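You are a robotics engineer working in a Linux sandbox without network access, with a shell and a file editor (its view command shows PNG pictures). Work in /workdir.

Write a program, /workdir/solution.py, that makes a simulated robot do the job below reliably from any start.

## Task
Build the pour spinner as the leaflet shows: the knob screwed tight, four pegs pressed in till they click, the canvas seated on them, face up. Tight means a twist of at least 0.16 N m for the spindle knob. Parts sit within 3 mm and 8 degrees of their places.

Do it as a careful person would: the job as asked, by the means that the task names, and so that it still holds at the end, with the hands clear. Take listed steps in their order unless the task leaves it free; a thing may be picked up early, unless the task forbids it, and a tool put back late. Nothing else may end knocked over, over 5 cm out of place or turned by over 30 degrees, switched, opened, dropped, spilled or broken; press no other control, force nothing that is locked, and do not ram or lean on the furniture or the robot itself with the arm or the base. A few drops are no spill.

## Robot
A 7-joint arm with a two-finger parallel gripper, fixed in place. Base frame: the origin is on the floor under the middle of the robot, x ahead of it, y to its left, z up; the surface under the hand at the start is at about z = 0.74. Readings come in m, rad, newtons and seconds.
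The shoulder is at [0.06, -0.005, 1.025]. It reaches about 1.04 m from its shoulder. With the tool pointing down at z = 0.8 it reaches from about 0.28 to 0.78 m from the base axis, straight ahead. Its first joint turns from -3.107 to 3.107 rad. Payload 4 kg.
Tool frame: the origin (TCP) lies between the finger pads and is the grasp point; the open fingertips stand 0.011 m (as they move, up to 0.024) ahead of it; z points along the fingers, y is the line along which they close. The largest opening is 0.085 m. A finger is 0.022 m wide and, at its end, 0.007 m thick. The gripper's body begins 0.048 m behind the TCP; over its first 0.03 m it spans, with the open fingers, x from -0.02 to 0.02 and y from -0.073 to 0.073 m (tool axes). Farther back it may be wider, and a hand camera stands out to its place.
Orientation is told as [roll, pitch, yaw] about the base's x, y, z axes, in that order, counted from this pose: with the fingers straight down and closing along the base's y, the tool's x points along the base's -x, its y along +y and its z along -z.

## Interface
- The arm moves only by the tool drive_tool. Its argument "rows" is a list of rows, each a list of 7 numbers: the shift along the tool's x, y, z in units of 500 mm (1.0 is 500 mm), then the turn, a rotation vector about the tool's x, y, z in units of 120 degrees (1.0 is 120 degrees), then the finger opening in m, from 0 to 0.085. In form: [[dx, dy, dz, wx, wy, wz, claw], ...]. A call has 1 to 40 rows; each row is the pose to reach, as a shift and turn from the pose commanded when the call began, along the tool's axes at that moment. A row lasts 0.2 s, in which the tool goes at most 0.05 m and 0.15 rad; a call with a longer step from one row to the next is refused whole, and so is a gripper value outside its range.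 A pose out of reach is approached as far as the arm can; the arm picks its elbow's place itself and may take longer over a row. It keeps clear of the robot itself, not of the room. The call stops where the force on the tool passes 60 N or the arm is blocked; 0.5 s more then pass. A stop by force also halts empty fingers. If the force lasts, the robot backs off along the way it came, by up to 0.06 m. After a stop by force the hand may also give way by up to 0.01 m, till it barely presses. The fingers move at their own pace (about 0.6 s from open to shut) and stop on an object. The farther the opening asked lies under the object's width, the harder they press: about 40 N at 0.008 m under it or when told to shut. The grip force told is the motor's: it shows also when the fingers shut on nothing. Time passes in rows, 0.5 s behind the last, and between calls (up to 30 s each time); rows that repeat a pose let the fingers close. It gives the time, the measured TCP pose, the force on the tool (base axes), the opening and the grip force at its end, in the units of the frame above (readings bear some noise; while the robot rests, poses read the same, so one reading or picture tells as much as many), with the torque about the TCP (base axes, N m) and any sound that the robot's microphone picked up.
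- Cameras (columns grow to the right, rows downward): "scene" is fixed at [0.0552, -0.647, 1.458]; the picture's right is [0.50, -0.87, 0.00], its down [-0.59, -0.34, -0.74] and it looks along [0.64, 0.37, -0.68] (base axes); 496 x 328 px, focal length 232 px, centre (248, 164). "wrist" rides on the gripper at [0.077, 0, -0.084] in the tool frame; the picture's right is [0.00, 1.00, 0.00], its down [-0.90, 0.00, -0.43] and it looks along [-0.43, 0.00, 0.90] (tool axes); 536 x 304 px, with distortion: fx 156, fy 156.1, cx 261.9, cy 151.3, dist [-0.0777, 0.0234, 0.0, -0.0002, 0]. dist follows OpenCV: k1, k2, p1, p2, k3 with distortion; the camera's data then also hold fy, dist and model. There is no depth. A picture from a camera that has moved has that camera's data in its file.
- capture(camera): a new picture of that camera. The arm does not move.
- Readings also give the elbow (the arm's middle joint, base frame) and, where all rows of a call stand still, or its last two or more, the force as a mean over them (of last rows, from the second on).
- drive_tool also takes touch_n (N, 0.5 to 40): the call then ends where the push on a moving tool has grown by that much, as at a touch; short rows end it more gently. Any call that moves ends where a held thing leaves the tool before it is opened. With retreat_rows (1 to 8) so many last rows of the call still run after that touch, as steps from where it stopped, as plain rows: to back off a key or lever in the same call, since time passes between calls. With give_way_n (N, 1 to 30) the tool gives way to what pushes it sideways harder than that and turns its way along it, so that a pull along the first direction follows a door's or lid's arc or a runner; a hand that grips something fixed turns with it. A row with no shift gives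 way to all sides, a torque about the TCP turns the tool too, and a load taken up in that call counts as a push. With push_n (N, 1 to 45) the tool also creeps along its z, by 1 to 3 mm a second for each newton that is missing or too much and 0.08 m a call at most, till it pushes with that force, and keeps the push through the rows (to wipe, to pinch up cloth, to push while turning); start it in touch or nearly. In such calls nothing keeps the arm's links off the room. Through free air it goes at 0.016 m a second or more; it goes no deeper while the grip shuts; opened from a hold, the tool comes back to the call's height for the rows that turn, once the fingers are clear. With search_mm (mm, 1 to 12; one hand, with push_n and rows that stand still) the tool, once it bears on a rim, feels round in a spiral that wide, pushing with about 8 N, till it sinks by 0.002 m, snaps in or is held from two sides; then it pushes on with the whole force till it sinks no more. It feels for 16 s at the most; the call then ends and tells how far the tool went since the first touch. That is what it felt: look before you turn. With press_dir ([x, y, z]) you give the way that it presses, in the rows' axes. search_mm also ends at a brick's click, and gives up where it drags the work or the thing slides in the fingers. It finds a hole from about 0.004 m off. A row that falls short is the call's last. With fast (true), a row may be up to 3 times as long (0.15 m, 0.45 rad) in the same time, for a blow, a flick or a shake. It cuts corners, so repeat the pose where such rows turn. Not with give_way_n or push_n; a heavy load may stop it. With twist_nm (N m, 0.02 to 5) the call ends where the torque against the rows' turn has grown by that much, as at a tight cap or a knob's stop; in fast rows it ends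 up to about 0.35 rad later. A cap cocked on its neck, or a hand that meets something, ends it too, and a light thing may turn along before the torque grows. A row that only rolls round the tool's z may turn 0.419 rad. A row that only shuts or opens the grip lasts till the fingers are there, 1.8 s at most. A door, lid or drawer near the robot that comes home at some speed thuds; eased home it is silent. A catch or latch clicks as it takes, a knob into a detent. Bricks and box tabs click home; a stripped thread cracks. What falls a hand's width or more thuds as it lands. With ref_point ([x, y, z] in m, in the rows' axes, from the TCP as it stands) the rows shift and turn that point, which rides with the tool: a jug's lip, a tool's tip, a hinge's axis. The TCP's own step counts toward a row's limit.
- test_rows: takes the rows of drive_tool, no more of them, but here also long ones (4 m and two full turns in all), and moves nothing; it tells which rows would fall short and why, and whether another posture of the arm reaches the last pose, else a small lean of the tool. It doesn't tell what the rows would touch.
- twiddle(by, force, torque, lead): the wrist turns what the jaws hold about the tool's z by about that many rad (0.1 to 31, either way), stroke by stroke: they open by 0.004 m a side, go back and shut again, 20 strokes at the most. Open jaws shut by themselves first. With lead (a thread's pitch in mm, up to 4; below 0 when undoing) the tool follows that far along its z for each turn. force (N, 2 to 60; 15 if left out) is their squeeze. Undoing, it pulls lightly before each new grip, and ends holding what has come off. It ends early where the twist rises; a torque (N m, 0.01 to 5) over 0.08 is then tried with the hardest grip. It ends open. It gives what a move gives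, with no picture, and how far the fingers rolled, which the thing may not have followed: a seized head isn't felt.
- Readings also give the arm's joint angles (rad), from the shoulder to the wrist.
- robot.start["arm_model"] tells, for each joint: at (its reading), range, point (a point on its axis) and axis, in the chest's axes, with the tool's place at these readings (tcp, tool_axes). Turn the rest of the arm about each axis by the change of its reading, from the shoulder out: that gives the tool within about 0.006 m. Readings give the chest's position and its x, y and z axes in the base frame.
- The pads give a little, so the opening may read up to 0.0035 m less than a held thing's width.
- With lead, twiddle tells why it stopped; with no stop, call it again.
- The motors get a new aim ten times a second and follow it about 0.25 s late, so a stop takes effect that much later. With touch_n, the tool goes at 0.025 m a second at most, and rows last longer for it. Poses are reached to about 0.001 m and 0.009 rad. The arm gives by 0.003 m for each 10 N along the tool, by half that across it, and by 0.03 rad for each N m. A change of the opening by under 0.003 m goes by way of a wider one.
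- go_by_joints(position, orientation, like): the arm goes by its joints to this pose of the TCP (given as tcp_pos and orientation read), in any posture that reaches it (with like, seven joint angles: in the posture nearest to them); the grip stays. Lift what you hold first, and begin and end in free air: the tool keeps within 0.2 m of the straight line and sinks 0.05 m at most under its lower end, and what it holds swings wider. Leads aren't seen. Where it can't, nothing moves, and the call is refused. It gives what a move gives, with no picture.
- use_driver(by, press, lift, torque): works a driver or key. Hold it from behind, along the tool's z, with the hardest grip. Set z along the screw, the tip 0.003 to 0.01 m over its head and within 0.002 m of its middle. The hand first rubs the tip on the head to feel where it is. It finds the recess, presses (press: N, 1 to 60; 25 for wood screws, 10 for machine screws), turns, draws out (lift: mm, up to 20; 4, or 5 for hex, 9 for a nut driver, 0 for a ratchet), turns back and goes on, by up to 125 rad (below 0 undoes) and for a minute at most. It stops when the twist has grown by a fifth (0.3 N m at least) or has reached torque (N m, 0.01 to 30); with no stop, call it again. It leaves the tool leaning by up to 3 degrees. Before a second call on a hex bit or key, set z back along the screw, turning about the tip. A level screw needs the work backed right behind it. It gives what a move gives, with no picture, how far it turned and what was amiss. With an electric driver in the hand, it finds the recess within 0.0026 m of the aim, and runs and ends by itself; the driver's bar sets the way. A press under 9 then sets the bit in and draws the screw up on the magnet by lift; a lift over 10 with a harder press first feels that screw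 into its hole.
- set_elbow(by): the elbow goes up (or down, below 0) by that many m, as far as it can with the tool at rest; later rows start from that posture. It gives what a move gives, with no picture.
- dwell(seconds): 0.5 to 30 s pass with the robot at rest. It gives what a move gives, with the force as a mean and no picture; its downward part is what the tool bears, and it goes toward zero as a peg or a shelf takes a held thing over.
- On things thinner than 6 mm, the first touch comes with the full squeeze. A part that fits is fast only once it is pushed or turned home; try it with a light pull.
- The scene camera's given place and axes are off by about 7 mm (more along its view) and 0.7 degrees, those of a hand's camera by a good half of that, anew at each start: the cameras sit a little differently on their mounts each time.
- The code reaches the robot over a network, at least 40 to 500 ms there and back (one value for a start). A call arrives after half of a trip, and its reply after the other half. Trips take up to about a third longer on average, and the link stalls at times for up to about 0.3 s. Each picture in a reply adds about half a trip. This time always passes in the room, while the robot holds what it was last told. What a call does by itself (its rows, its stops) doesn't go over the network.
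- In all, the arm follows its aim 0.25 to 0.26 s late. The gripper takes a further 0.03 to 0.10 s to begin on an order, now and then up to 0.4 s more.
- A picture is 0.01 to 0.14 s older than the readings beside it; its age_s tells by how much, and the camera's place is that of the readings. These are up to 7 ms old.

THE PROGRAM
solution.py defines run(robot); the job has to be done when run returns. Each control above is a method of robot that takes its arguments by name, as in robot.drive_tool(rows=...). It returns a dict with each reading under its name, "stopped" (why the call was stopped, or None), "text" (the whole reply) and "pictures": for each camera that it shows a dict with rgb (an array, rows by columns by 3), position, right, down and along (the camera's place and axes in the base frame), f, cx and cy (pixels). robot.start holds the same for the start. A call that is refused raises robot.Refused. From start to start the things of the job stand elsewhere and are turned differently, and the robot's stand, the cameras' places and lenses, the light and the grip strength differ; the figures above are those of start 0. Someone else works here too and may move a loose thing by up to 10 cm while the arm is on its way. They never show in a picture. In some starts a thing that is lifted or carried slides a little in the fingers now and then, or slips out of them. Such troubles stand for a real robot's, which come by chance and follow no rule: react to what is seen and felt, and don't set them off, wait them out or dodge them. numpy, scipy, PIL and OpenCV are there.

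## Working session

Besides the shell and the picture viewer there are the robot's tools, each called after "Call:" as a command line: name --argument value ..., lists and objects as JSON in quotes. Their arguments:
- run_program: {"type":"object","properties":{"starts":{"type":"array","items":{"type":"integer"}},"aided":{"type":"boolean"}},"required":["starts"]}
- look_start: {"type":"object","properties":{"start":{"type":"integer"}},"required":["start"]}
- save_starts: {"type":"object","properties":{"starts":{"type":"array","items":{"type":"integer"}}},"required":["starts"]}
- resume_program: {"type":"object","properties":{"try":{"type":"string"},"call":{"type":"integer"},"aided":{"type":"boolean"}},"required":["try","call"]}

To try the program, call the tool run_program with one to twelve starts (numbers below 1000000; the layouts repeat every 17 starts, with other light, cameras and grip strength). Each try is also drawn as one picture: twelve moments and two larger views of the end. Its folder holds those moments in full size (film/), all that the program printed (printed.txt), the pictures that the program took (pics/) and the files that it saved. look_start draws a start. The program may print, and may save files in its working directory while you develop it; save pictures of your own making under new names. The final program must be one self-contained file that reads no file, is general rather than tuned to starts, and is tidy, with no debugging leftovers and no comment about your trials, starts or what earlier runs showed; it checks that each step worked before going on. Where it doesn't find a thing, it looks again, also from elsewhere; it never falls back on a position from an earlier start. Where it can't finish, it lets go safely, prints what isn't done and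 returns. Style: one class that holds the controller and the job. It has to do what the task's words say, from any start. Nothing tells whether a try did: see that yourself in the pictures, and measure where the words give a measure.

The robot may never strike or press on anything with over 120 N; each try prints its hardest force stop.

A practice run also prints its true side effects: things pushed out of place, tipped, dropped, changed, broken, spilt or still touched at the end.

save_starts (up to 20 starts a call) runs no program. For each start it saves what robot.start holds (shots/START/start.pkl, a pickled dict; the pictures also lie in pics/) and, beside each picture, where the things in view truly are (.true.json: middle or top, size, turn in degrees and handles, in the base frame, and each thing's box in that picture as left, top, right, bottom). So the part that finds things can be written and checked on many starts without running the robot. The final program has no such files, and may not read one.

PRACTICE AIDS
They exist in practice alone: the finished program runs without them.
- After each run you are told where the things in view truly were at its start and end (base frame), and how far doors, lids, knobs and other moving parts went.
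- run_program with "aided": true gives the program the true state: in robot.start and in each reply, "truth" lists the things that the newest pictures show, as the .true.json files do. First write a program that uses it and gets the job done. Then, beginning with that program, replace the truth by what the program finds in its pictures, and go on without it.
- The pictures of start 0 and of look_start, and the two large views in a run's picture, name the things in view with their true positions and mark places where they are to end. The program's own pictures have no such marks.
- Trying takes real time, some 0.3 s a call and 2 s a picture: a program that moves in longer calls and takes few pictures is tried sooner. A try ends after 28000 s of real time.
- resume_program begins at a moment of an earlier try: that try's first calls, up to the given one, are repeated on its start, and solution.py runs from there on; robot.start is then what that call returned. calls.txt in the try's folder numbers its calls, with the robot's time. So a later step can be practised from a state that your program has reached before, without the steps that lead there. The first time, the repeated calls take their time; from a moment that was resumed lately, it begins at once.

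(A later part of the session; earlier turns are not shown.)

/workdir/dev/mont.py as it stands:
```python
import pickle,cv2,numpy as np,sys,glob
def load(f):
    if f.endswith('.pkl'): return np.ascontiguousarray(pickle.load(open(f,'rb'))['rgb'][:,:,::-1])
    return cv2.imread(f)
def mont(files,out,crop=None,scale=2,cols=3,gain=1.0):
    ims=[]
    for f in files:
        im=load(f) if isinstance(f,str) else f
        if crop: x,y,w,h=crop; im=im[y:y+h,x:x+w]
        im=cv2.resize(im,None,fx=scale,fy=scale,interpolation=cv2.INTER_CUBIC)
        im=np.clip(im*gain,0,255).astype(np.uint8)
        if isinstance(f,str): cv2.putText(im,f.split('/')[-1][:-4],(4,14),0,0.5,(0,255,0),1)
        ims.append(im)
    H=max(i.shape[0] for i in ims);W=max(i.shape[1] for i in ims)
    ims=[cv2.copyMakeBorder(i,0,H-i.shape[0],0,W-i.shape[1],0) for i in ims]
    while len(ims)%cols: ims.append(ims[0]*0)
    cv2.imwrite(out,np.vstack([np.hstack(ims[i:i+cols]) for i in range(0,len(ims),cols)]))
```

View /workdir/start0/pics/000_scene.png

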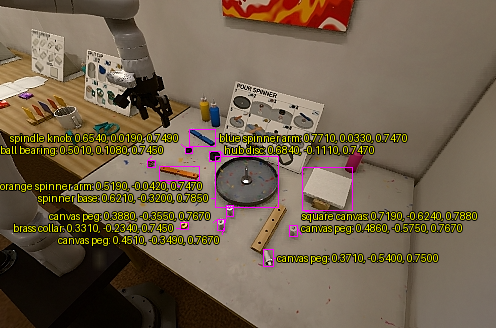

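```bash
cd /workdir; ls runs; ls runs/017_start126; cat runs/017_start126/printed.txt | tail -20; dev/L 126 all | head -400 | cut -c1-190 | sed -n 1,330p; cat dev/lib.py
```

```text
002_start0
003_start0
004_start0
004_start2
005_start0
006_start1
007_start0
008_start0
009_start0
010_start0
011_start0
012_start7
013_start102
013_start103
013_start104
013_start105
013_start106
013_start107
013_start108
013_start109
013_start110
014_start102
014_start103
014_start106
014_start108
014_start111
014_start112
014_start113
014_start114
014_start115
014_start116
014_start117
014_start118
015_start111
016_start111
017_start120
017_start121
017_start126
017_start128
018_start128
019_start128
020_start128
021_start128
022_start128
023_start128
calls.pkl
calls.txt
film
film.png
log.txt
pics
printed.txt
solution.py
v001.pkl
v002.pkl
v003.pkl
v004.pkl
v005.pkl
v006.pkl
v007.pkl
v008.pkl
v009.pkl
v010.pkl
v011.pkl
v012.pkl
v013.pkl
v014.pkl
v015.pkl
v016.pkl
v017.pkl
v018.pkl
v019.pkl
v020.pkl
v021.pkl
v022.pkl
v023.pkl
v024.pkl
v025.pkl
v026.pkl
v027.pkl
v028.pkl
v029.pkl
v030.pkl
v031.pkl
v032.pkl
v033.pkl
v034.pkl
v035.pkl
v036.pkl
v037.pkl
v038.pkl
v039.pkl
v040.pkl
v041.pkl
v042.pkl
v043.pkl
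v044.pkl
    #1 drive 11  [0.5118, 0.0486, 0.9513] F [0.8, -0.8, -0.5]  w 0.0848 t 3.2  
  look v1 #2 
    #3 drive 9  [0.5638, -0.0181, 0.9397] F [-1.2, 0.2, -0.5]  w 0.0848 t 6.3  
  look v2 #4 
    #5 drive 11  [0.3941, 0.2119, 0.9602] F [-0.5, -0.4, -0.6]  w 0.0848 t 10.0  
  look v3 #6 
    #7 drive 6  [0.594, 0.2112, 0.9685] F [0.1, 0.1, -0.3]  w 0.0848 t 12.5  
  look v4 #8 
    #9 drive 7  [0.5937, -0.0222, 0.9722] F [0.2, 0.8, 0.1]  w 0.0848 t 15.3  
  look v5 #10 
    #11 drive 7  [0.3936, -0.0485, 0.962] F [0.8, -0.6, 1.1]  w 0.0848 t 18.0  
  look v6 #12 
    #13 drive 10  [0.5338, -0.1882, 0.9492] F [0.1, -0.2, -0.1]  w 0.0848 t 21.3  
  look v7 #14 
    #15 drive 9  [0.3902, -0.2897, 0.9607] F [-0.2, -0.7, -0.3]  w 0.0848 t 24.5  
  look v8 #16 
    #17 drive 7  [0.5745, -0.2875, 0.972] F [-0.1, 1.2, 0.2]  w 0.0848 t 27.2  
  look v9 #18 
    #19 drive 5  [0.553, -0.4422, 0.9706] F [-0.1, 0.0, -1.1]  w 0.0848 t 29.6  
  look v10 #20 
    #21 drive 6  [0.3709, -0.4595, 0.96] F [-1.2, 0.4, 0.8]  w 0.0848 t 32.2  
  look v11 #22 
  spot canvas [(array([ 0.638, -0.496,  0.781]), np.float64(0.87), 0.0)] 
  spot rack [(array([ 0.606, -0.36 ,  0.74 ]), np.float64(0.84), 0.0)] [5s]
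  spot bearing [(array([0.891, 0.057, 0.74 ]), np.float64(0.8), 0.0)] 
  spot hub [(array([0.443, 0.219, 0.74 ]), np.float64(0.73), 0.0)] 
  spot blue arm [(array([0.343, 0.123, 0.74 ]), np.float64(0.84), 0.0)] [5s]
  spot orange arm [(array([0.552, 0.093, 0.74 ]), np.float64(0.87), 0.0)] [5s]
  spot collar [(array([0.539, 0.002, 0.74 ]), np.float64(0.83), 0.0)] 
  spot knob [(array([0.63 , 0.294, 0.74 ]), np.float64(0.75), 0.0)] 
  spot peg 1 [(array([ 0.427, -0.241,  0.74 ]), np.float64(0.75), 0.0), (array([ 0.437, -0.196,  0.74 ]), np.float64(0.7), 0.0), (array([ 0.419, -0.295,  0.74 ]), np.float64(0.67), 0.0), (ar
SURVEY mount [-2.5  3.4 -4.2]
  tray [ 0.621 -0.17   0.74 ] 0.00
  leaflet [ 0.983 -0.28   0.799] 0.00
  bottle 0 [0.911 0.189 0.74 ] 0.00
  bottle 1 [0.927 0.269 0.74 ] 0.00
  bottle 2 [0.951 0.281 0.74 ] 0.00
  bottle 3 [0.963 0.285 0.74 ] 0.00
  canvas [ 0.638 -0.496  0.781] 0.87
  rack [ 0.606 -0.36   0.74 ] 0.84
  bearing [0.891 0.057 0.74 ] 0.80
  hub [0.443 0.219 0.74 ] 0.73
  blue arm [0.343 0.123 0.74 ] 0.84
  orange arm [0.552 0.093 0.74 ] 0.87
  collar [0.539 0.002 0.74 ] 0.83
  knob [0.63  0.294 0.74 ] 0.75
  peg 1 [ 0.427 -0.241  0.74 ] 0.75
  peg 2 [ 0.437 -0.196  0.74 ] 0.70
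  peg 3 [ 0.419 -0.295  0.74 ] 0.67
  peg 4 [ 0.376 -0.249  0.74 ] 0.64
  rest [ 0.638 -0.496  0.74 ] 0.00 [42s]
== stack bearing #22
  grip bearing direct True cost 0.75 lean 24 open 0.052 posture [ 0.7   0.84 -0.1 ] 
    #23 drive 20  [0.8629, 0.056, 0.8904] F [-0.1, -0.1, -0.3]  w 0.0522 t 67.5  
    #24 drive 2  [0.8633, 0.0604, 0.8231] F [0.1, -0.8, 0.2]  w 0.0522 t 68.8  
  look v12 #25 
  confirm True sup 0.91/236 bearing true [0.891, 0.057, 0.745] err [-1.2 -0.2  0.5] tilt 0.0/0 
    #26 drive 1  [0.8769, 0.0577, 0.7939] F [-0.8, 0.1, 0.3]  w 0.0522 t 71.1  
    #27 drive 1  [0.8735, 0.0559, 0.7896] F [-0.2, -0.5, 0.1]  w 0.052 t 72.9  
    #28 drive 1  [0.8735, 0.0559, 0.7899] F [-0.4, -0.3, 0.0]  w 0.0522 t 73.8  
    #29 drive 1  [0.8744, 0.0575, 0.7897] F [-0.6, -0.3, -0.1]  w 0.0522 t 74.8  
    #30 drive 3 {'touch_n': 4} [0.8841, 0.0557, 0.7665] F [0.3, 0.1, -0.2] [0.0, -0.01, -0.01] w 0.0519 t 76.6  
  touch False 
    #31 drive 1  [0.8836, 0.0568, 0.7673] F [0.4, 1.1, 0.2]  w 0.0525 t 77.6  
    #32 drive 1  [0.8836, 0.0567, 0.7672] F [-0.8, 1.0, 0.3]  w 0.0334 t 79.3  
    #33 drive 3  [0.8839, 0.0552, 0.8084] F [0.6, -0.4, -1.2]  w 0.0334 t 80.7  
    #34 drive 11  [0.6127, -0.1649, 0.8713] F [0.6, -0.4, -0.7]  w 0.0334 t 83.9  
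  look v13 #35 
  prior         [-5.2  0.  26.9] bearing true [0.618, -0.17, 0.849] err [-0.8  0.8  0.6] tilt 0.4/0
  in hand sup 0.82/317 [-4.7  0.9 26.4] bearing true [0.618, -0.17, 0.849] err [-1.2 -0.1  1.2] tilt 0.6/0 
  spindle sup 0.65/644 [ 0.6207 -0.1705] tray true [0.621, -0.17, 0.785] err [-0.3 -0.5  0. ] tilt 0.0/0 
    #36 drive 1  [0.617, -0.1653, 0.8598] F [0.7, -1.5, -1.1]  w 0.0334 t 85.4  
    #37 drive 1  [0.6169, -0.1652, 0.8602] F [0.8, 0.5, -0.3]  w 0.0334 t 86.4  
    #38 drive 1  [0.617, -0.1654, 0.8609] F [0.1, -0.3, -1.4]  w 0.0334 t 87.4  
    #39 drive 7 {'touch_n': 5} [0.6164, -0.1645, 0.7972] F [0.1, -0.9, -0.1] [0.02, 0.02, 0.01] w 0.0334 t 91.3 stopped in row 7: the force on the tool changed by as much as was aske 
  touch True z 0.0307 
    #40 drive 1  [0.6165, -0.1653, 0.7971] F [-0.2, -0.7, -0.7]  w 0.0452 t 92.5  
    #41 drive 3  [0.6007, -0.1506, 0.8426] F [0.3, 1.0, 0.6]  w 0.0452 t 94.0  
    #42 drive 6  [0.5907, -0.1605, 0.8544] F [0.9, 0.5, -0.5]  w 0.0854 t 96.2  
  look v14 #43 
  spindle sup 0.62/671 [ 0.6207 -0.1705] tray true [0.621, -0.17, 0.785] err [-0.3 -0.5  0. ] tilt 0.0/0 
  height 1.3 bearing true [0.621, -0.17, 0.775] err [-0.3 -0.2  1.8] tilt 0.0/0 
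== stack hub #43
  grip hub direct True cost 0.00 lean 0 open 0.068 posture [0.44 0.55 0.  ] 
    #44 drive 12  [0.4436, 0.2173, 0.8184] F [-0.8, 0.2, -1.1]  w 0.068 t 101.5  
  look v15 #45 
  confirm True sup 0.70/227 hub true [0.443, 0.219, 0.747] err [-0.2 -0.5  0. ] tilt 0.0/0 
    #46 drive 1  [0.4436, 0.2174, 0.7879] F [-0.3, 0.3, -0.8]  w 0.068 t 103.0  
    #47 drive 1  [0.4421, 0.2183, 0.788] F [0.9, 0.6, 0.1]  w 0.068 t 104.0  
    #48 drive 1  [0.4421, 0.2182, 0.7879] F [0.1, -0.4, 0.6]  w 0.068 t 104.9  
    #49 drive 1  [0.4417, 0.2192, 0.7879] F [0.0, 0.2, 0.6]  w 0.068 t 105.9  
    #50 drive 3 {'touch_n': 4} [0.4436, 0.2196, 0.7627] F [0.2, -0.2, 0.4] [-0.01, 0.04, -0.02] w 0.068 t 107.9  
  touch False 
    #51 drive 1  [0.4426, 0.2191, 0.7627] F [0.5, -0.4, 0.0]  w 0.068 t 108.8  
    #52 drive 1  [0.4422, 0.2189, 0.7637] F [-0.9, 0.2, 2.3]  w 0.0001 t 110.2  
    #53 drive 1  [0.4422, 0.219, 0.7627] F [0.2, -0.2, 0.5]  w 0.0684 t 111.6  
    #54 drive 1  [0.4426, 0.2179, 0.7642] F [-0.6, 0.0, 0.8]  w 0.0684 t 112.6  
    #55 drive 3  [0.442, 0.2193, 0.8162] F [-0.9, 0.1, 0.7]  w 0.0684 t 114.0  
  grip hub direct True cost 0.00 lean 0 open 0.068 posture [0.44 0.55 0.  ] 
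    #56 drive 2  [0.4442, 0.2183, 0.8231] F [0.1, -0.2, 0.1]  w 0.0684 t 116.4  
  look v16 #57 
  confirm False sup 0.03/221 hub true [0.512, 0.225, 0.747] err [-69.2  -6.5   0. ] tilt 0.0/0 
  spot hub [(array([0.511, 0.225, 0.74 ]), np.float64(0.67), 0.0)] 
  grip hub direct True cost 0.00 lean 0 open 0.068 posture [0.51 0.69 0.06] 
    #58 drive 2  [0.5121, 0.2249, 0.8243] F [-0.1, -0.1, 0.7]  w 0.0684 t 120.1  
  look v17 #59 
  confirm True sup 0.68/220 hub true [0.512, 0.225, 0.747] err [-1.  -1.1  0. ] tilt 0.0/0 
    #60 drive 1  [0.5103, 0.2239, 0.7875] F [-1.2, -0.8, -0.5]  w 0.0684 t 121.6  
    #61 drive 1  [0.5101, 0.2238, 0.7876] F [0.4, -0.3, 0.6]  w 0.0682 t 122.6  
    #62 drive 1  [0.5109, 0.2241, 0.7873] F [-0.4, 0.4, -0.4]  w 0.0681 t 123.6  
    #63 drive 3 {'touch_n': 4} [0.5121, 0.2241, 0.7624] F [-0.7, -0.4, -0.2] [-0.07, -0.01, 0.01] w 0.0677 t 125.3  
  touch False 
    #64 drive 1  [0.5109, 0.2239, 0.7626] F [-0.6, -0.8, 0.1]  w 0.0685 t 126.3  
    #65 drive 1  [0.5107, 0.2239, 0.7629] F [0.2, 0.8, -0.4]  w 0.0521 t 128.0  
    #66 drive 3  [0.5104, 0.2249, 0.804] F [0.4, -0.4, 0.4]  w 0.0521 t 129.6  
    #67 drive 15  [0.6197, -0.1703, 0.8673] F [-0.1, 0.6, -1.0]  w 0.0521 t 134.4  
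  look v18 #68 
  prior         [ 0.2  0.  22.4] hub true [0.621, -0.171, 0.852] err [-1.1  0.6 -0.6] tilt 0.4/0
  in hand sup 0.66/250 [ 1.2  0.6 21. ] hub true [0.621, -0.171, 0.852] err [-0.4 -0.2  0.8] tilt 0.4/0 
  spindle sup 0.69/770 [ 0.6207 -0.1706] tray true [0.621, -0.17, 0.785] err [-0.3 -0.6  0. ] tilt 0.0/0 
    #69 drive 1  [0.6192, -0.1703, 0.8565] F [-1.0, -0.4, -0.3]  w 0.0521 t 136.0  
    #70 drive 1  [0.6197, -0.1693, 0.8564] F [-0.5, -0.4, 0.0]  w 0.0521 t 136.9  
    #71 drive 6 {'touch_n': 5} [0.6201, -0.1696, 0.8036] F [-2.4, -1.2, 1.5] [-0.05, 0.1, -0.01] w 0.0521 t 140.2 stopped in row 6: the force on the tool changed by as much as was aske 
  touch True z 0.0421 
    #72 drive 1  [0.622, -0.168, 0.8036] F [-0.8, -0.2, 0.4]  w 0.0647 t 141.4  
    #73 drive 3  [0.6225, -0.1687, 0.8533] F [-0.1, -1.0, 0.2]  w 0.0647 t 143.0  
    #74 drive 2  [0.5934, -0.1623, 0.867] F [-0.8, 0.0, 0.3]  w 0.0856 t 144.4  
  look v19 #75 
  spindle sup 0.65/699 [ 0.6206 -0.1704] tray true [0.621, -0.17, 0.785] err [-0.4 -0.4  0. ] tilt 0.0/0 
  height 3.9 hub true [0.621, -0.17, 0.788] err [ 0.1 -0.5  3.9] tilt 0.0/0 
== stack blue arm #75
  grip blue arm direct True cost 0.39 lean 8 open 0.038 posture [0.32 0.39 0.57] 
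    #76 drive 13  [0.3381, 0.1047, 0.8245] F [0.2, -0.2, -0.2]  w 0.0377 t 150.2  
  look v20 #77 
  confirm True sup 0.88/358 blue arm true [0.344, 0.123, 0.747] err [-0.7 -0.8  0. ] tilt 0.0/0 yawerr -0.2 
    #78 drive 1  [0.3385, 0.1003, 0.7905] F [0.1, 0.4, 0.3]  w 0.0377 t 151.6  
    #79 drive 1  [0.3373, 0.0998, 0.7918] F [-0.6, -0.3, 0.0]  w 0.0377 t 152.6  
    #80 drive 1  [0.3372, 0.0999, 0.7925] F [0.5, 0.0, 0.8]  w 0.0377 t 153.6  
    #81 drive 1  [0.3359, 0.0993, 0.7926] F [0.7, -0.9, -0.6]  w 0.0377 t 154.6  
    #82 drive 3 {'touch_n': 4} [0.3347, 0.0973, 0.7682] F [0.0, -0.2, 0.2] [0.0, 0.04, -0.01] w 0.0377 t 156.4  
  touch False 
    #83 drive 1  [0.3348, 0.0971, 0.7685] F [-0.7, -0.1, 0.1]  w 0.0377 t 157.3  
    #84 drive 1  [0.3352, 0.0974, 0.7685] F [-0.4, -0.4, 1.5]  w 0.0219 t 158.7  
    #85 drive 3  [0.3341, 0.0973, 0.8072] F [-0.1, 0.4, -0.2]  w 0.0219 t 160.3  
    #86 drive 20  [0.5662, -0.1009, 0.8734] F [0.2, -0.5, -0.7]  w 0.0219 t 166.1  
    #87 drive 4  [0.6204, -0.1448, 0.8749] F [0.3, 0.5, -1.5]  w 0.0219 t 167.6  
  look v21 #88 
  prior         [29.7  0.  24.1] blue arm true [0.62, -0.171, 0.854] err [ 0.2  0.1 -0.6] tilt 0.2/0 yawerr -0.0
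  in hand sup 0.84/270 [29.4  0.8 23.1] blue arm true [0.62, -0.171, 0.854] err [-0.6  0.3  0.5] tilt 0.3/0 yawerr -0.1 
  spindle sup 0.54/637 [ 0.62   -0.1705] tray true [0.621, -0.17, 0.785] err [-1.  -0.5  0. ] tilt 0.0/0 
    #89 drive 1  [0.6205, -0.1444, 0.8629] F [-0.2, 0.8, -0.1]  w 0.0219 t 169.1  
    #90 drive 5 {'touch_n': 5} [0.6214, -0.1436, 0.8231] F [-0.1, 0.5, 0.7] [0.03, -0.05, -0.02] w 0.0219 t 171.9 stopped in row 5: the force on the tool changed by as much as was aske 
  touch True z 0.0556 
    #91 drive 1  [0.6214, -0.1437, 0.8231] F [-0.3, 0.1, 0.0]  w 0.0338 t 173.1  
    #92 drive 3  [0.6214, -0.1507, 0.8719] F [-0.5, 0.4, -0.8]  w 0.0338 t 174.5  
    #93 drive 11  [0.5904, -0.1612, 0.88] F [-0.3, 0.1, 0.1]  w 0.0853 t 177.8  
  look v22 #94 
  spindle sup 0.61/715 [ 0.6207 -0.1705] tray true [0.621, -0.17, 0.785] err [-0.3 -0.5  0. ] tilt 0.0/0 
  height 0.6 blue arm true [0.621, -0.17, 0.802] err [-0.6 -0.5  0.6] tilt 0.0/0 yawerr 0.1 
== stack orange arm #94
  grip orange arm direct True cost 0.03 lean 0 open 0.038 posture [ 0.48  0.64 -0.69] 
    #95 drive 9  [0.5282, 0.1071, 0.8283] F [-0.4, -0.2, -0.1]  w 0.0384 t 182.1  
  look v23 #96 
  confirm True sup 0.89/361 orange arm true [0.552, 0.092, 0.747] err [-0.8  0.3  0. ] tilt 0.0/0 yawerr 0.2 
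    #97 drive 1  [0.5268, 0.1052, 0.7913] F [-0.4, -0.4, -1.1]  w 0.0384 t 183.6  
    #98 drive 1  [0.5268, 0.1045, 0.7915] F [-0.1, -0.3, 0.5]  w 0.0384 t 184.5  
    #99 drive 1  [0.5262, 0.1047, 0.7915] F [0.0, -0.3, 0.1]  w 0.0384 t 185.5  
    #100 drive 3 {'touch_n': 4} [0.5262, 0.104, 0.766] F [0.0, -0.9, 1.0] [0.0, 0.02, -0.05] w 0.0384 t 187.3  
  touch False 
    #101 drive 1  [0.5261, 0.1051, 0.7664] F [-0.1, -0.9, -0.2]  w 0.0384 t 188.4  
    #102 drive 1  [0.5261, 0.105, 0.7664] F [-0.6, 0.1, 0.3]  w 0.0222 t 189.6  
    #103 drive 3  [0.5245, 0.106, 0.8055] F [0.5, 0.2, 0.2]  w 0.0222 t 191.0  
    #104 drive 10  [0.5912, -0.1705, 0.8682] F [0.7, 1.0, -1.1]  w 0.0222 t 193.9  
  look v24 #105 
  prior         [28.2  0.  25.9] orange arm true [0.62, -0.171, 0.849] err [-0.7  0.4 -0.3] tilt 0.3/0 yawerr -0.2
  in hand sup 0.91/280 [27.9  1.  25.6] orange arm true [0.62, -0.171, 0.849] err [-1.  -0.5  0.1] tilt 0.3/0 yawerr -0.3 
  spindle sup 0.59/627 [ 0.6211 -0.1705] tray true [0.621, -0.17, 0.785] err [ 0.1 -0.5  0. ] tilt 0.0/0 
  rotor True sup 0.89/391 yaw -89.8 blue arm true [0.621, -0.17, 0.802] err [-0.2 -0.5  0.4] tilt 0.5/0 yawerr 0.2 
    #106 drive 1  [0.5932, -0.1701, 0.8611] F [0.2, -0.5, -0.4]  w 0.0222 t 195.5  
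    #107 drive 5 {'touch_n': 5} [0.5925, -0.1697, 0.8211] F [-1.3, 0.2, -0.2] [0.03, -0.04, 0.02] w 0.0222 t 198.4 stopped in row 5: the force on the tool changed by as much as was aske 
  touch True z 0.0550 
    #108 drive 1  [0.5932, -0.1692, 0.8209] F [-0.2, 0.3, 0.7]  w 0.0343 t 199.5  
    #109 drive 3  [0.595, -0.1694, 0.8709] F [-0.4, -0.7, -0.2]  w 0.0343 t 200.9  
    #110 drive 4  [0.592, -0.162, 0.8801] F [0.2, -0.1, -0.3]  w 0.0851 t 202.8  
  look v25 #111 
  spindle sup 0.62/721 [ 0.6206 -0.1706] tray true [0.621, -0.17, 0.785] err [-0.4 -0.6  0. ] tilt 0.0/0 
  height -0.0 orange arm true [0.621, -0.17, 0.802] err [-0.6  0.  -0. ] tilt 0.0/0 yawerr 0.2 
== stack collar #111
  grip collar direct True cost 0.00 lean 0 open 0.043 posture [ 0.48  0.64 -0.  ] 
    #112 drive 7  [0.5377, 0.0002, 0.8252] F [-0.8, 0.3, -0.9]  w 0.0431 t 206.8  
  look v26 #113 
  confirm True sup 0.85/128 collar true [0.539, 0.002, 0.745] err [-0.6  0.3  0. ] tilt 0.0/0 
    #114 drive 1  [0.5401, 0.0014, 0.7902] F [0.2, 0.6, 1.1]  w 0.0431 t 208.2  
    #115 drive 1  [0.5382, 0.0023, 0.7917] F [-0.9, 0.2, -1.1]  w 0.0431 t 209.2  
    #116 drive 3 {'touch_n': 4} [0.5389, 0.003, 0.7672] F [0.3, 0.0, -0.4] [-0.02, 0.02, 0.03] w 0.0431 t 211.8  
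  touch False 
    #117 drive 1  [0.5377, 0.0026, 0.766] F [-0.6, -0.1, -1.1]  w 0.0431 t 212.8  
    #118 drive 1  [0.5379, 0.0022, 0.7663] F [0.2, -0.4, 0.3]  w 0.0256 t 215.2  
    #119 drive 3  [0.5369, 0.0015, 0.8062] F [0.3, 0.3, 0.1]  w 0.0256 t 216.6  
    #120 drive 7  [0.6204, -0.1705, 0.8717] F [-0.3, -1.3, -0.3]  w 0.0256 t 219.2  
  look v27 #121 
  prior         [ 0.5  0.  25.8] collar true [0.622, -0.171, 0.851] err [-1.2  0.4 -0.6] tilt 0.3/0
  in hand sup 0.70/123 [ 0.2  0.4 25.9] collar true [0.622, -0.171, 0.851] err [-1.5  0.1 -0.7] tilt 0.5/0 
  spindle sup 0.72/741 [ 0.6206 -0.1705] tray true [0.621, -0.17, 0.785] err [-0.4 -0.5  0. ] tilt 0.0/0 
    #122 drive 1  [0.6206, -0.1699, 0.8619] F [0.0, -0.3, 0.1]  w 0.0256 t 220.7  
    #123 drive 4 {'touch_n': 5} [0.6197, -0.1694, 0.8349] F [0.4, 0.6, 0.7] [0.0, 0.01, -0.01] w 0.0256 t 223.0 stopped in row 4: the force on the tool changed by as much as was aske 
  touch True z 0.0685 
    #124 drive 1  [0.6198, -0.1693, 0.8339] F [-0.3, 0.9, -0.1]  w 0.0375 t 224.1  
    #125 drive 3  [0.6215, -0.1723, 0.8834] F [0.5, -0.5, 0.1]  w 0.0375 t 225.5  
    #126 drive 2  [0.5932, -0.1621, 0.8957] F [-1.0, -0.6, -1.0]  w 0.0848 t 226.9  
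  look v28 #127 
  spindle sup 0.61/781 [ 0.6206 -0.1703] tray true [0.621, -0.17, 0.785] err [-0.4 -0.3  0. ] tilt 0.0/0 
  height 1.5 collar true [0.621, -0.17, 0.814] err [-0.3 -0.   1.5] tilt 0.0/0 
== stack knob #127
  grip knob direct True cost 0.00 lean 0 open 0.050 posture [0.64 1.06 0.05] 
    #128 drive 14  [0.631, 0.2936, 0.8253] F [0.4, -0.2, 0.4]  w 0.05 t 232.7  
  look v29 #129 
  confirm True sup 0.64/195 knob true [0.63, 0.293, 0.749] err [-0.7 -1.2 -0.2] tilt 0.0/0 
    #130 drive 1  [0.6282, 0.2936, 0.7896] F [0.0, 1.0, -1.0]  w 0.05 t 234.2  
    #131 drive 1  [0.6281, 0.292, 0.7901] F [0.4, -0.1, -0.7]  w 0.05 t 235.2  
    #132 drive 1  [0.6293, 0.2913, 0.7903] F [0.7, 0.1, -0.2]  w 0.05 t 236.2  
    #133 drive 3 {'touch_n': 4} [0.6284, 0.2914, 0.7648] F [-0.6, -0.8, -0.1] [0.0, -0.01, 0.0] w 0.05 t 237.9  
  touch False 
    #134 drive 1  [0.629, 0.2915, 0.7659] F [0.6, 0.3, 0.0]  w 0.05 t 238.9  
    #135 drive 1  [0.6291, 0.2916, 0.7662] F [0.5, -0.7, 0.3]  w 0.0323 t 240.1  
    #136 drive 3  [0.6274, 0.2927, 0.8069] F [0.5, 0.3, -0.3]  w 0.0323 t 241.5  
    #137 drive 14  [0.6218, -0.173, 0.874] F [0.5, -0.5, -1.2]  w 0.0323 t 245.2  
  look v30 #138 
  prior         [ 0.3  0.  25.7] knob true [0.622, -0.174, 0.857] err [ 0.2  1.  -0.4] tilt 0.3/1
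  in hand sup 0.55/201 [-2.   0.6 25.3] knob true [0.622, -0.174, 0.857] err [-2.2  1.  -0. ] tilt 0.2/1 
  spindle sup 0.70/744 [ 0.6207 -0.1702] tray true [0.621, -0.17, 0.785] err [-0.3 -0.2  0. ] tilt 0.0/0 
    #139 drive 1  [0.6238, -0.1705, 0.8624] F [-0.7, 0.5, -0.7]  w 0.0323 t 246.7  
    #140 drive 1  [0.6237, -0.1704, 0.8612] F [0.5, 0.0, 0.0]  w 0.0323 t 247.7  
    #141 drive 1  [0.6226, -0.1695, 0.8611] F [-0.3, 0.3, -0.4]  w 0.0323 t 248.7  
    #142 drive 1  [0.6222, -0.1698, 0.86] F [0.0, 0.3, -0.6]  w 0.0323 t 249.8  
    #143 drive 2 {'touch_n': 5} [0.6226, -0.1699, 0.8561] F [-0.4, 0.2, -0.1] [0.02, 0.07, -0.01] w 0.0323 t 251.2 stopped in row 2: the force on the tool changed by as much as was aske 
  touch True z 0.0903 
    #144 drive 1  [0.6218, -0.1708, 0.8599] F [0.2, -0.2, -0.9]  w 0.0323 t 252.2  
    #145 drive 2  [0.6229, -0.169, 0.8709] F [-0.1, -0.6, -0.7]  w 0.0323 t 253.5  
  look v31 #146 
  prior         [-2.   0.6 25.3] knob true [0.623, -0.169, 0.854] err [-2.1  0.  -0.1] tilt 0.2/1
  in hand sup 0.57/194 [-1.5  0.6 24.8] knob true [0.623, -0.169, 0.854] err [-1.7 -0.1  0.4] tilt 0.1/1 
  spindle sup 0.64/743 [ 0.6207 -0.1704] tray true [0.621, -0.17, 0.785] err [-0.3 -0.4  0. ] tilt 0.0/0 
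    #147 drive 1  [0.6221, -0.1694, 0.8611] F [0.5, -0.3, 0.5]  w 0.0323 t 255.0  
    #148 drive 1  [0.6222, -0.1705, 0.8612] F [-0.4, 0.0, -0.5]  w 0.0323 t 256.0  
    #149 drive 2 {'touch_n': 5} [0.6226, -0.1705, 0.8562] F [-1.1, 0.3, 0.8] [0.01, -0.02, 0.01] w 0.0323 t 257.3 stopped in row 2: the force on the tool changed by as much as was aske 
  touch True z 0.0909 
    #150 drive 1  [0.6216, -0.1696, 0.8601] F [-1.2, 0.7, -0.6]  w 0.0323 t 258.3  
    #151 drive 1  [0.6246, -0.1703, 0.8597] F [0.7, 0.2, 0.2]  w 0.0323 t 259.3  
    #152 drive 1  [0.6248, -0.1714, 0.8599] F [-0.5, -0.9, 0.1]  w 0.0323 t 260.3  
    #153 drive 2 {'touch_n': 5} [0.6251, -0.1714, 0.8563] F [0.1, 0.3, 0.8] [-0.02, -0.02, 0.03] w 0.0323 t 261.7 stopped in row 2: the force on the tool changed by as much as was aske 
  touch True z 0.0910 
    #154 drive 1  [0.6249, -0.1707, 0.8598] F [-0.8, -0.2, -0.8]  w 0.0323 t 262.9  
    #155 drive 1  [0.6196, -0.1694, 0.8597] F [0.2, 0.5, -0.4]  w 0.0323 t 263.9  
    #156 drive 2 {'touch_n': 5} [0.6203, -0.17, 0.8526] F [2.6, -0.4, 0.2] [0.06, -0.03, -0.03] w 0.0323 t 265.4 stopped in row 2: the force on the tool changed by as much as was aske 
  touch True z 0.0873 
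    #157 twidd 0 {'by': 25, 'force': 15, 'torque': 0.24, 'lead': 1.25} [0.621, -0.17, 0.8501] F [0.5, -0.5, -0.2]  w 0.0483 t 328.8  {'fingers rolled': 15.882, 'strokes': 6}
    #158 twidd 0 {'by': 25, 'force': 15, 'torque': 0.24, 'lead': 1.25} [0.6204, -0.1698, 0.8496] F [1.1, 0.1, 0.2]  w 0.0483 t 388.1  {'fingers rolled': 12.566, 'strokes': 5}
    #159 twidd 0 {'by': 25, 'force': 15, 'torque': 0.24, 'lead': 1.25} [0.6202, -0.1704, 0.8478] F [0.1, -0.1, -0.2]  w 0.0483 t 441.2 the twist at the wrist rose to the torque asked for {'f
    #160 drive 1  [0.6202, -0.1704, 0.8479] F [0.7, 0.1, -0.8]  w 0.0605 t 442.4  
    #161 drive 3  [0.6214, -0.1699, 0.8875] F [-0.2, 0.0, 0.8]  w 0.0605 t 443.8  
    #162 drive 16  [0.592, -0.1621, 0.9052] F [0.0, 0.4, 0.3]  w 0.0855 t 448.1  
  look v32 #163 
  spindle sup 0.62/838 [ 0.6206 -0.1703] tray true [0.621, -0.17, 0.785] err [-0.4 -0.3  0. ] tilt 0.0/0 
  height 3.2 knob true [0.621, -0.17, 0.828] err [-0.2 -0.4  3.5] tilt 0.0/0 
== press_peg peg 1 #163
  grip peg 1 direct True cost 0.01 lean 0 open 0.040 posture [ 0.45  0.63 -0.47] 
    #164 drive 8  [0.4268, -0.242, 0.8579] F [0.1, 0.5, 1.0]  w 0.0403 t 452.7  
  look v33 #165 
  confirm True sup 0.68/134 peg 1 true [0.428, -0.241, 0.767] err [-0.9  0.2  0.5] tilt 0.0/0 
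    #166 drive 1  [0.4289, -0.2412, 0.8238] F [1.2, -0.5, 1.1]  w 0.0408 t 454.2  
    #167 drive 1  [0.4278, -0.2409, 0.8239] F [0.1, -0.1, 0.2]  w 0.0406 t 455.1  
    #168 drive 1  [0.4265, -0.2402, 0.8241] F [-0.7, 0.5, 0.5]  w 0.0406 t 456.1  
    #169 drive 1  [0.4266, -0.2405, 0.823] F [0.1, 0.9, -0.5]  w 0.0406 t 457.1  
    #170 drive 3 {'touch_n': 4} [0.4253, -0.2414, 0.7971] F [0.5, 0.3, 0.3] [0.0, 0.02, -0.02] w 0.0406 t 458.9  
  touch False 
    #171 drive 1  [0.4268, -0.2403, 0.7975] F [0.0, -0.6, 0.3]  w 0.0406 t 459.9  
    #172 drive 1  [0.4268, -0.2403, 0.7978] F [0.0, -1.0, 0.5]  w 0.0237 t 461.1  
    #173 drive 3  [0.4267, -0.2396, 0.8383] F [-0.5, -0.6, -0.2]  w 0.0237 t 462.5  
    #174 drive 8  [0.545, -0.1703, 0.8814] F [0.6, 0.2, 0.6]  w 0.0237 t 465.2  
  look v34 #175 
  prior         [ 0.5  0.  57.3] peg 1 true [0.546, -0.17, 0.851] err [-0.4 -0.4  0.1] tilt 0.3/1
  in hand sup 0.66/175 [-0.1  0.2 57.2] peg 1 true [0.546, -0.17, 0.851] err [-1.2 -0.3  0.2] tilt 0.6/1 
  spindle sup 0.60/601 [ 0.6198 -0.1701] tray true [0.621, -0.17, 0.785] err [-1.2 -0.1  0. ] tilt 0.0/0 
  rotor True sup 0.78/790 yaw -89.8 blue arm true [0.621, -0.17, 0.802] err [-1.  -0.1  0.5] tilt 0.8/0 yawerr 0.2 
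    #176 drive 1  [0.5474, -0.1698, 0.8702] F [0.9, 0.1, 0.2]  w 0.0237 t 467.0  
    #177 drive 1  [0.5475, -0.1698, 0.8708] F [0.9, -0.6, 0.1]  w 0.0237 t 468.0  
    #178 drive 1  [0.5477, -0.1699, 0.8718] F [0.7, -0.2, -0.5]  w 0.0237 t 468.9  
    #179 drive 1  [0.5475, -0.1708, 0.8716] F [-0.6, 0.6, -0.5]  w 0.0237 t 469.9  
    #180 drive 3 {'touch_n': 2} [0.5481, -0.171, 0.8631] F [-1.1, -0.2, -0.2] [0.01, -0.04, -0.01] w 0.0237 t 471.5 stopped in row 3: the force on the tool changed by as much as was aske 
  touch True z 0.0654 
    #181 drive 2  [0.5488, -0.1712, 0.8611] F [-1.8, 0.5, 1.8]  w 0.0237 t 472.7  
    #182 drive 2  [0.5499, -0.1715, 0.8607] F [-2.9, -0.4, 3.3]  w 0.0237 t 473.9  
    #183 drive 2  [0.5501, -0.1712, 0.8592] F [-1.3, -0.8, 4.8]  w 0.0237 t 475.1  
    #184 drive 2  [0.5499, -0.1708, 0.8586] F [-1.3, -1.5, 6.7]  w 0.0237 t 476.2  
    #185 drive 2  [0.5502, -0.1708, 0.8573] F [-1.6, 0.0, 8.6]  w 0.0237 t 477.4  
    #186 drive 2  [0.5506, -0.1711, 0.8563] F [-1.1, 0.2, 9.9]  w 0.0237 t 478.6  
    #187 drive 2  [0.5515, -0.1713, 0.8562] F [-1.3, -0.2, 12.9]  w 0.0237 t 479.8  
    #188 drive 2  [0.5512, -0.171, 0.8535] F [-2.1, -0.4, 12.2]  w 0.0237 t 481.0  {'heard': 'snap'}
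    #189 drive 2  [0.5501, -0.1685, 0.8584] F [2.2, -0.7, 1.1]  w 0.0237 t 482.2  
    #190 drive 1  [0.5489, -0.1689, 0.8579] F [0.1, 0.4, -0.5]  w 0.0359 t 483.4  
    #191 drive 3  [0.5483, -0.1705, 0.9088] F [0.2, 0.3, -0.4]  w 0.0359 t 484.8  
== press_peg peg 2 #191
  grip peg 2 direct True cost 0.00 lean 0 open 0.040 posture [ 0.43  0.61 -0.04] 
    #192 drive 5  [0.4369, -0.194, 0.8577] F [-0.6, 0.5, -0.6]  w 0.0399 t 487.9  
  look v35 #193 
  confirm True sup 0.43/135 peg 2 true [0.438, -0.196, 0.767] err [-0.6 -0.8  0.5] tilt 0.0/0 
    #194 drive 1  [0.4355, -0.1954, 0.8221] F [-0.1, 0.3, 0.9]  w 0.0399 t 489.3  
    #195 drive 1  [0.4373, -0.1969, 0.8231] F [-0.3, -0.5, 0.1]  w 0.0399 t 490.3  
    #196 drive 3 {'touch_n': 4} [0.4385, -0.1982, 0.7973] F [-0.1, -0.4, 0.3] [0.01, 0.06, -0.01] w 0.0399 t 492.1  
  touch False 
    #197 drive 1  [0.4381, -0.1972, 0.7983] F [-0.5, 0.0, -0.3]  w 0.0399 t 493.1  
    #198 drive 1  [0.4381, -0.1973, 0.7982] F [0.1, -0.2, 0.1]  w 0.0233 t 494.4  
    #199 drive 3  [0.4386, -0.1984, 0.8377] F [-0.4, 0.8, -0.8]  w 0.0233 t 495.9  
    #200 drive 9  [0.6191, -0.0974, 0.8809] F [-0.6, 0.0, -0.2]  w 0.0233 t 498.8  
  look v36 #201 
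  prior         [-0.8  0.  57.7] peg 2 true [0.619, -0.097, 0.85] err [-0.7 -0.3  0.2] tilt 0.2/1
  in hand sup 0.64/176 [-1.8  0.2 57.6] peg 2 true [0.619, -0.097, 0.85] err [-1.9 -0.4  0.3] tilt 0.4/1 
  spindle sup 0.58/775 [ 0.6204 -0.1706] tray true [0.621, -0.17, 0.785] err [-0.6 -0.6  0. ] tilt 0.0/0 
  rotor True sup 0.85/881 yaw -91.6 blue arm true [0.621, -0.17, 0.802] err [-1.2 -0.1  0.1] tilt 1.2/0 yawerr 0.4 
    #202 drive 1  [0.6248, -0.0976, 0.8709] F [0.4, -0.7, 0.8]  w 0.0233 t 500.6  
    #203 drive 1  [0.6248, -0.0986, 0.8713] F [-0.3, -0.6, 0.3]  w 0.0233 t 501.5  
    #204 drive 1  [0.6238, -0.0979, 0.8702] F [-0.8, 0.1, -0.5]  w 0.0233 t 502.5  
    #205 drive 1  [0.6248, -0.0975, 0.869] F [-0.2, -1.1, 0.2]  w 0.0233 t 503.6  
    #206 drive 2 {'touch_n': 2} [0.6239, -0.0974, 0.8635] F [-0.6, -0.4, 0.0] [-0.06, 0.0, 0.01] w 0.0233 t 505.0 stopped in row 2: the force on the tool changed by as much as was aske 
  touch True z 0.0654 
    #207 drive 2  [0.6245, -0.0977, 0.8623] F [-0.3, -1.3, 2.0]  w 0.0233 t 506.2  
    #208 drive 2  [0.6246, -0.0977, 0.8607] F [-0.2, -0.7, 3.3]  w 0.0233 t 507.4  
    #209 drive 2  [0.6243, -0.0977, 0.8602] F [0.1, -0.2, 4.5]  w 0.0233 t 508.6  
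    #210 drive 2  [0.6248, -0.0978, 0.8593] F [-0.7, -1.1, 5.7]  w 0.0233 t 509.8  
import sys,pickle,json,glob,time,os
exec(compile(''.join(open(f).read() for f in sorted(glob.glob('/workdir/src/[a-y]_*.py'))),'all.py','exec'))
sys.path.insert(0,'/workdir/dev')
from mont import mont
np.set_printoptions(precision=4, suppress=True, linewidth=200)
def V(pic):
    if isinstance(pic,str): pic=pickle.load(open(pic,'rb'))
    v=make_view(pic,frame(pic['tcp'],pic['R']) if 'dist' in pic else None,pic.get('width') or 0.085); v.truth=pic.get('truth'); return v
def mount_of(x): x=np.array(x)*1e-3; return frame(x[:3],turn(x[3:6]))
M0=mount_of([-1.74,0.7,6.99,1.04,1.08,2.84])
def draw(v,things,scale=5,pad=12,gamma=0.7,size=None):
    U=[sight_lines(v,b,p)[1] for b,p in things]
    A=np.vstack(U+[project(v,things[0][1][:3,3][None])]); lo=np.floor(A.min(0)-pad).astype(int); hi=np.ceil(A.max(0)+pad).astype(int)
    if size: scale=size/max(hi-lo)
    M=np.array([[scale,0,-lo[0]*scale],[0,scale,-lo[1]*scale]],float)
    im=cv2.warpAffine(v.rgb[:,:,::-1],M,tuple(((hi-lo)*scale).astype(int).tolist()),flags=cv2.INTER_CUBIC)
    im=(np.clip(im/255,0,1)**gamma*255).astype(np.uint8)
    for u in U:
        for q in np.round((u-lo)*scale).astype(int): cv2.rectangle(im,tuple(q.tolist()),tuple((q+(scale>3)).tolist()),(0,255,0),-1)
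    return im
NAMES={'ball bearing':'bearing','hub disc':'hub','brass collar':'collar','blue spinner arm':'blue arm','orange spinner arm':'orange arm','spindle knob':'knob','canvas peg':'peg','square canvas':'canvas','peg rack':'rack','canvas rest':'rest','spinner base':'tray'}
def surveys():
    D=pickle.load(open('/workdir/dev/surveys.pkl','rb'))
    for n,d in D.items():
        d['vs']=[mounted(V(p),d['M']) for p in d['pics'] if p['cam']=='wrist']
        d['area']=(0.26,0.98,d['T'][1]-0.52,d['T'][1]+0.62)
    return D
def top(im): return np.ascontiguousarray(np.clip(im[::-1,::-1,::-1],0,255).astype(np.uint8))
def load_run(run):
    d=sorted(glob.glob(f'/workdir/runs/{run}*'))[-1]; f=open(d+'/calls.pkl','rb'); out=[pickle.load(f)]
    try:
        while True: out.append(pickle.load(f))
    except EOFError: pass
    return d,out
def look_at(run,v):
    d,calls=load_run(run); st=pickle.load(open(f'{d}/v{v:03d}.pkl','rb'))
    view=mounted(make_view(calls[st['call']][2]['pictures']['wrist'],st['tool'],st['width']),st['mount'])
    return view,st
```

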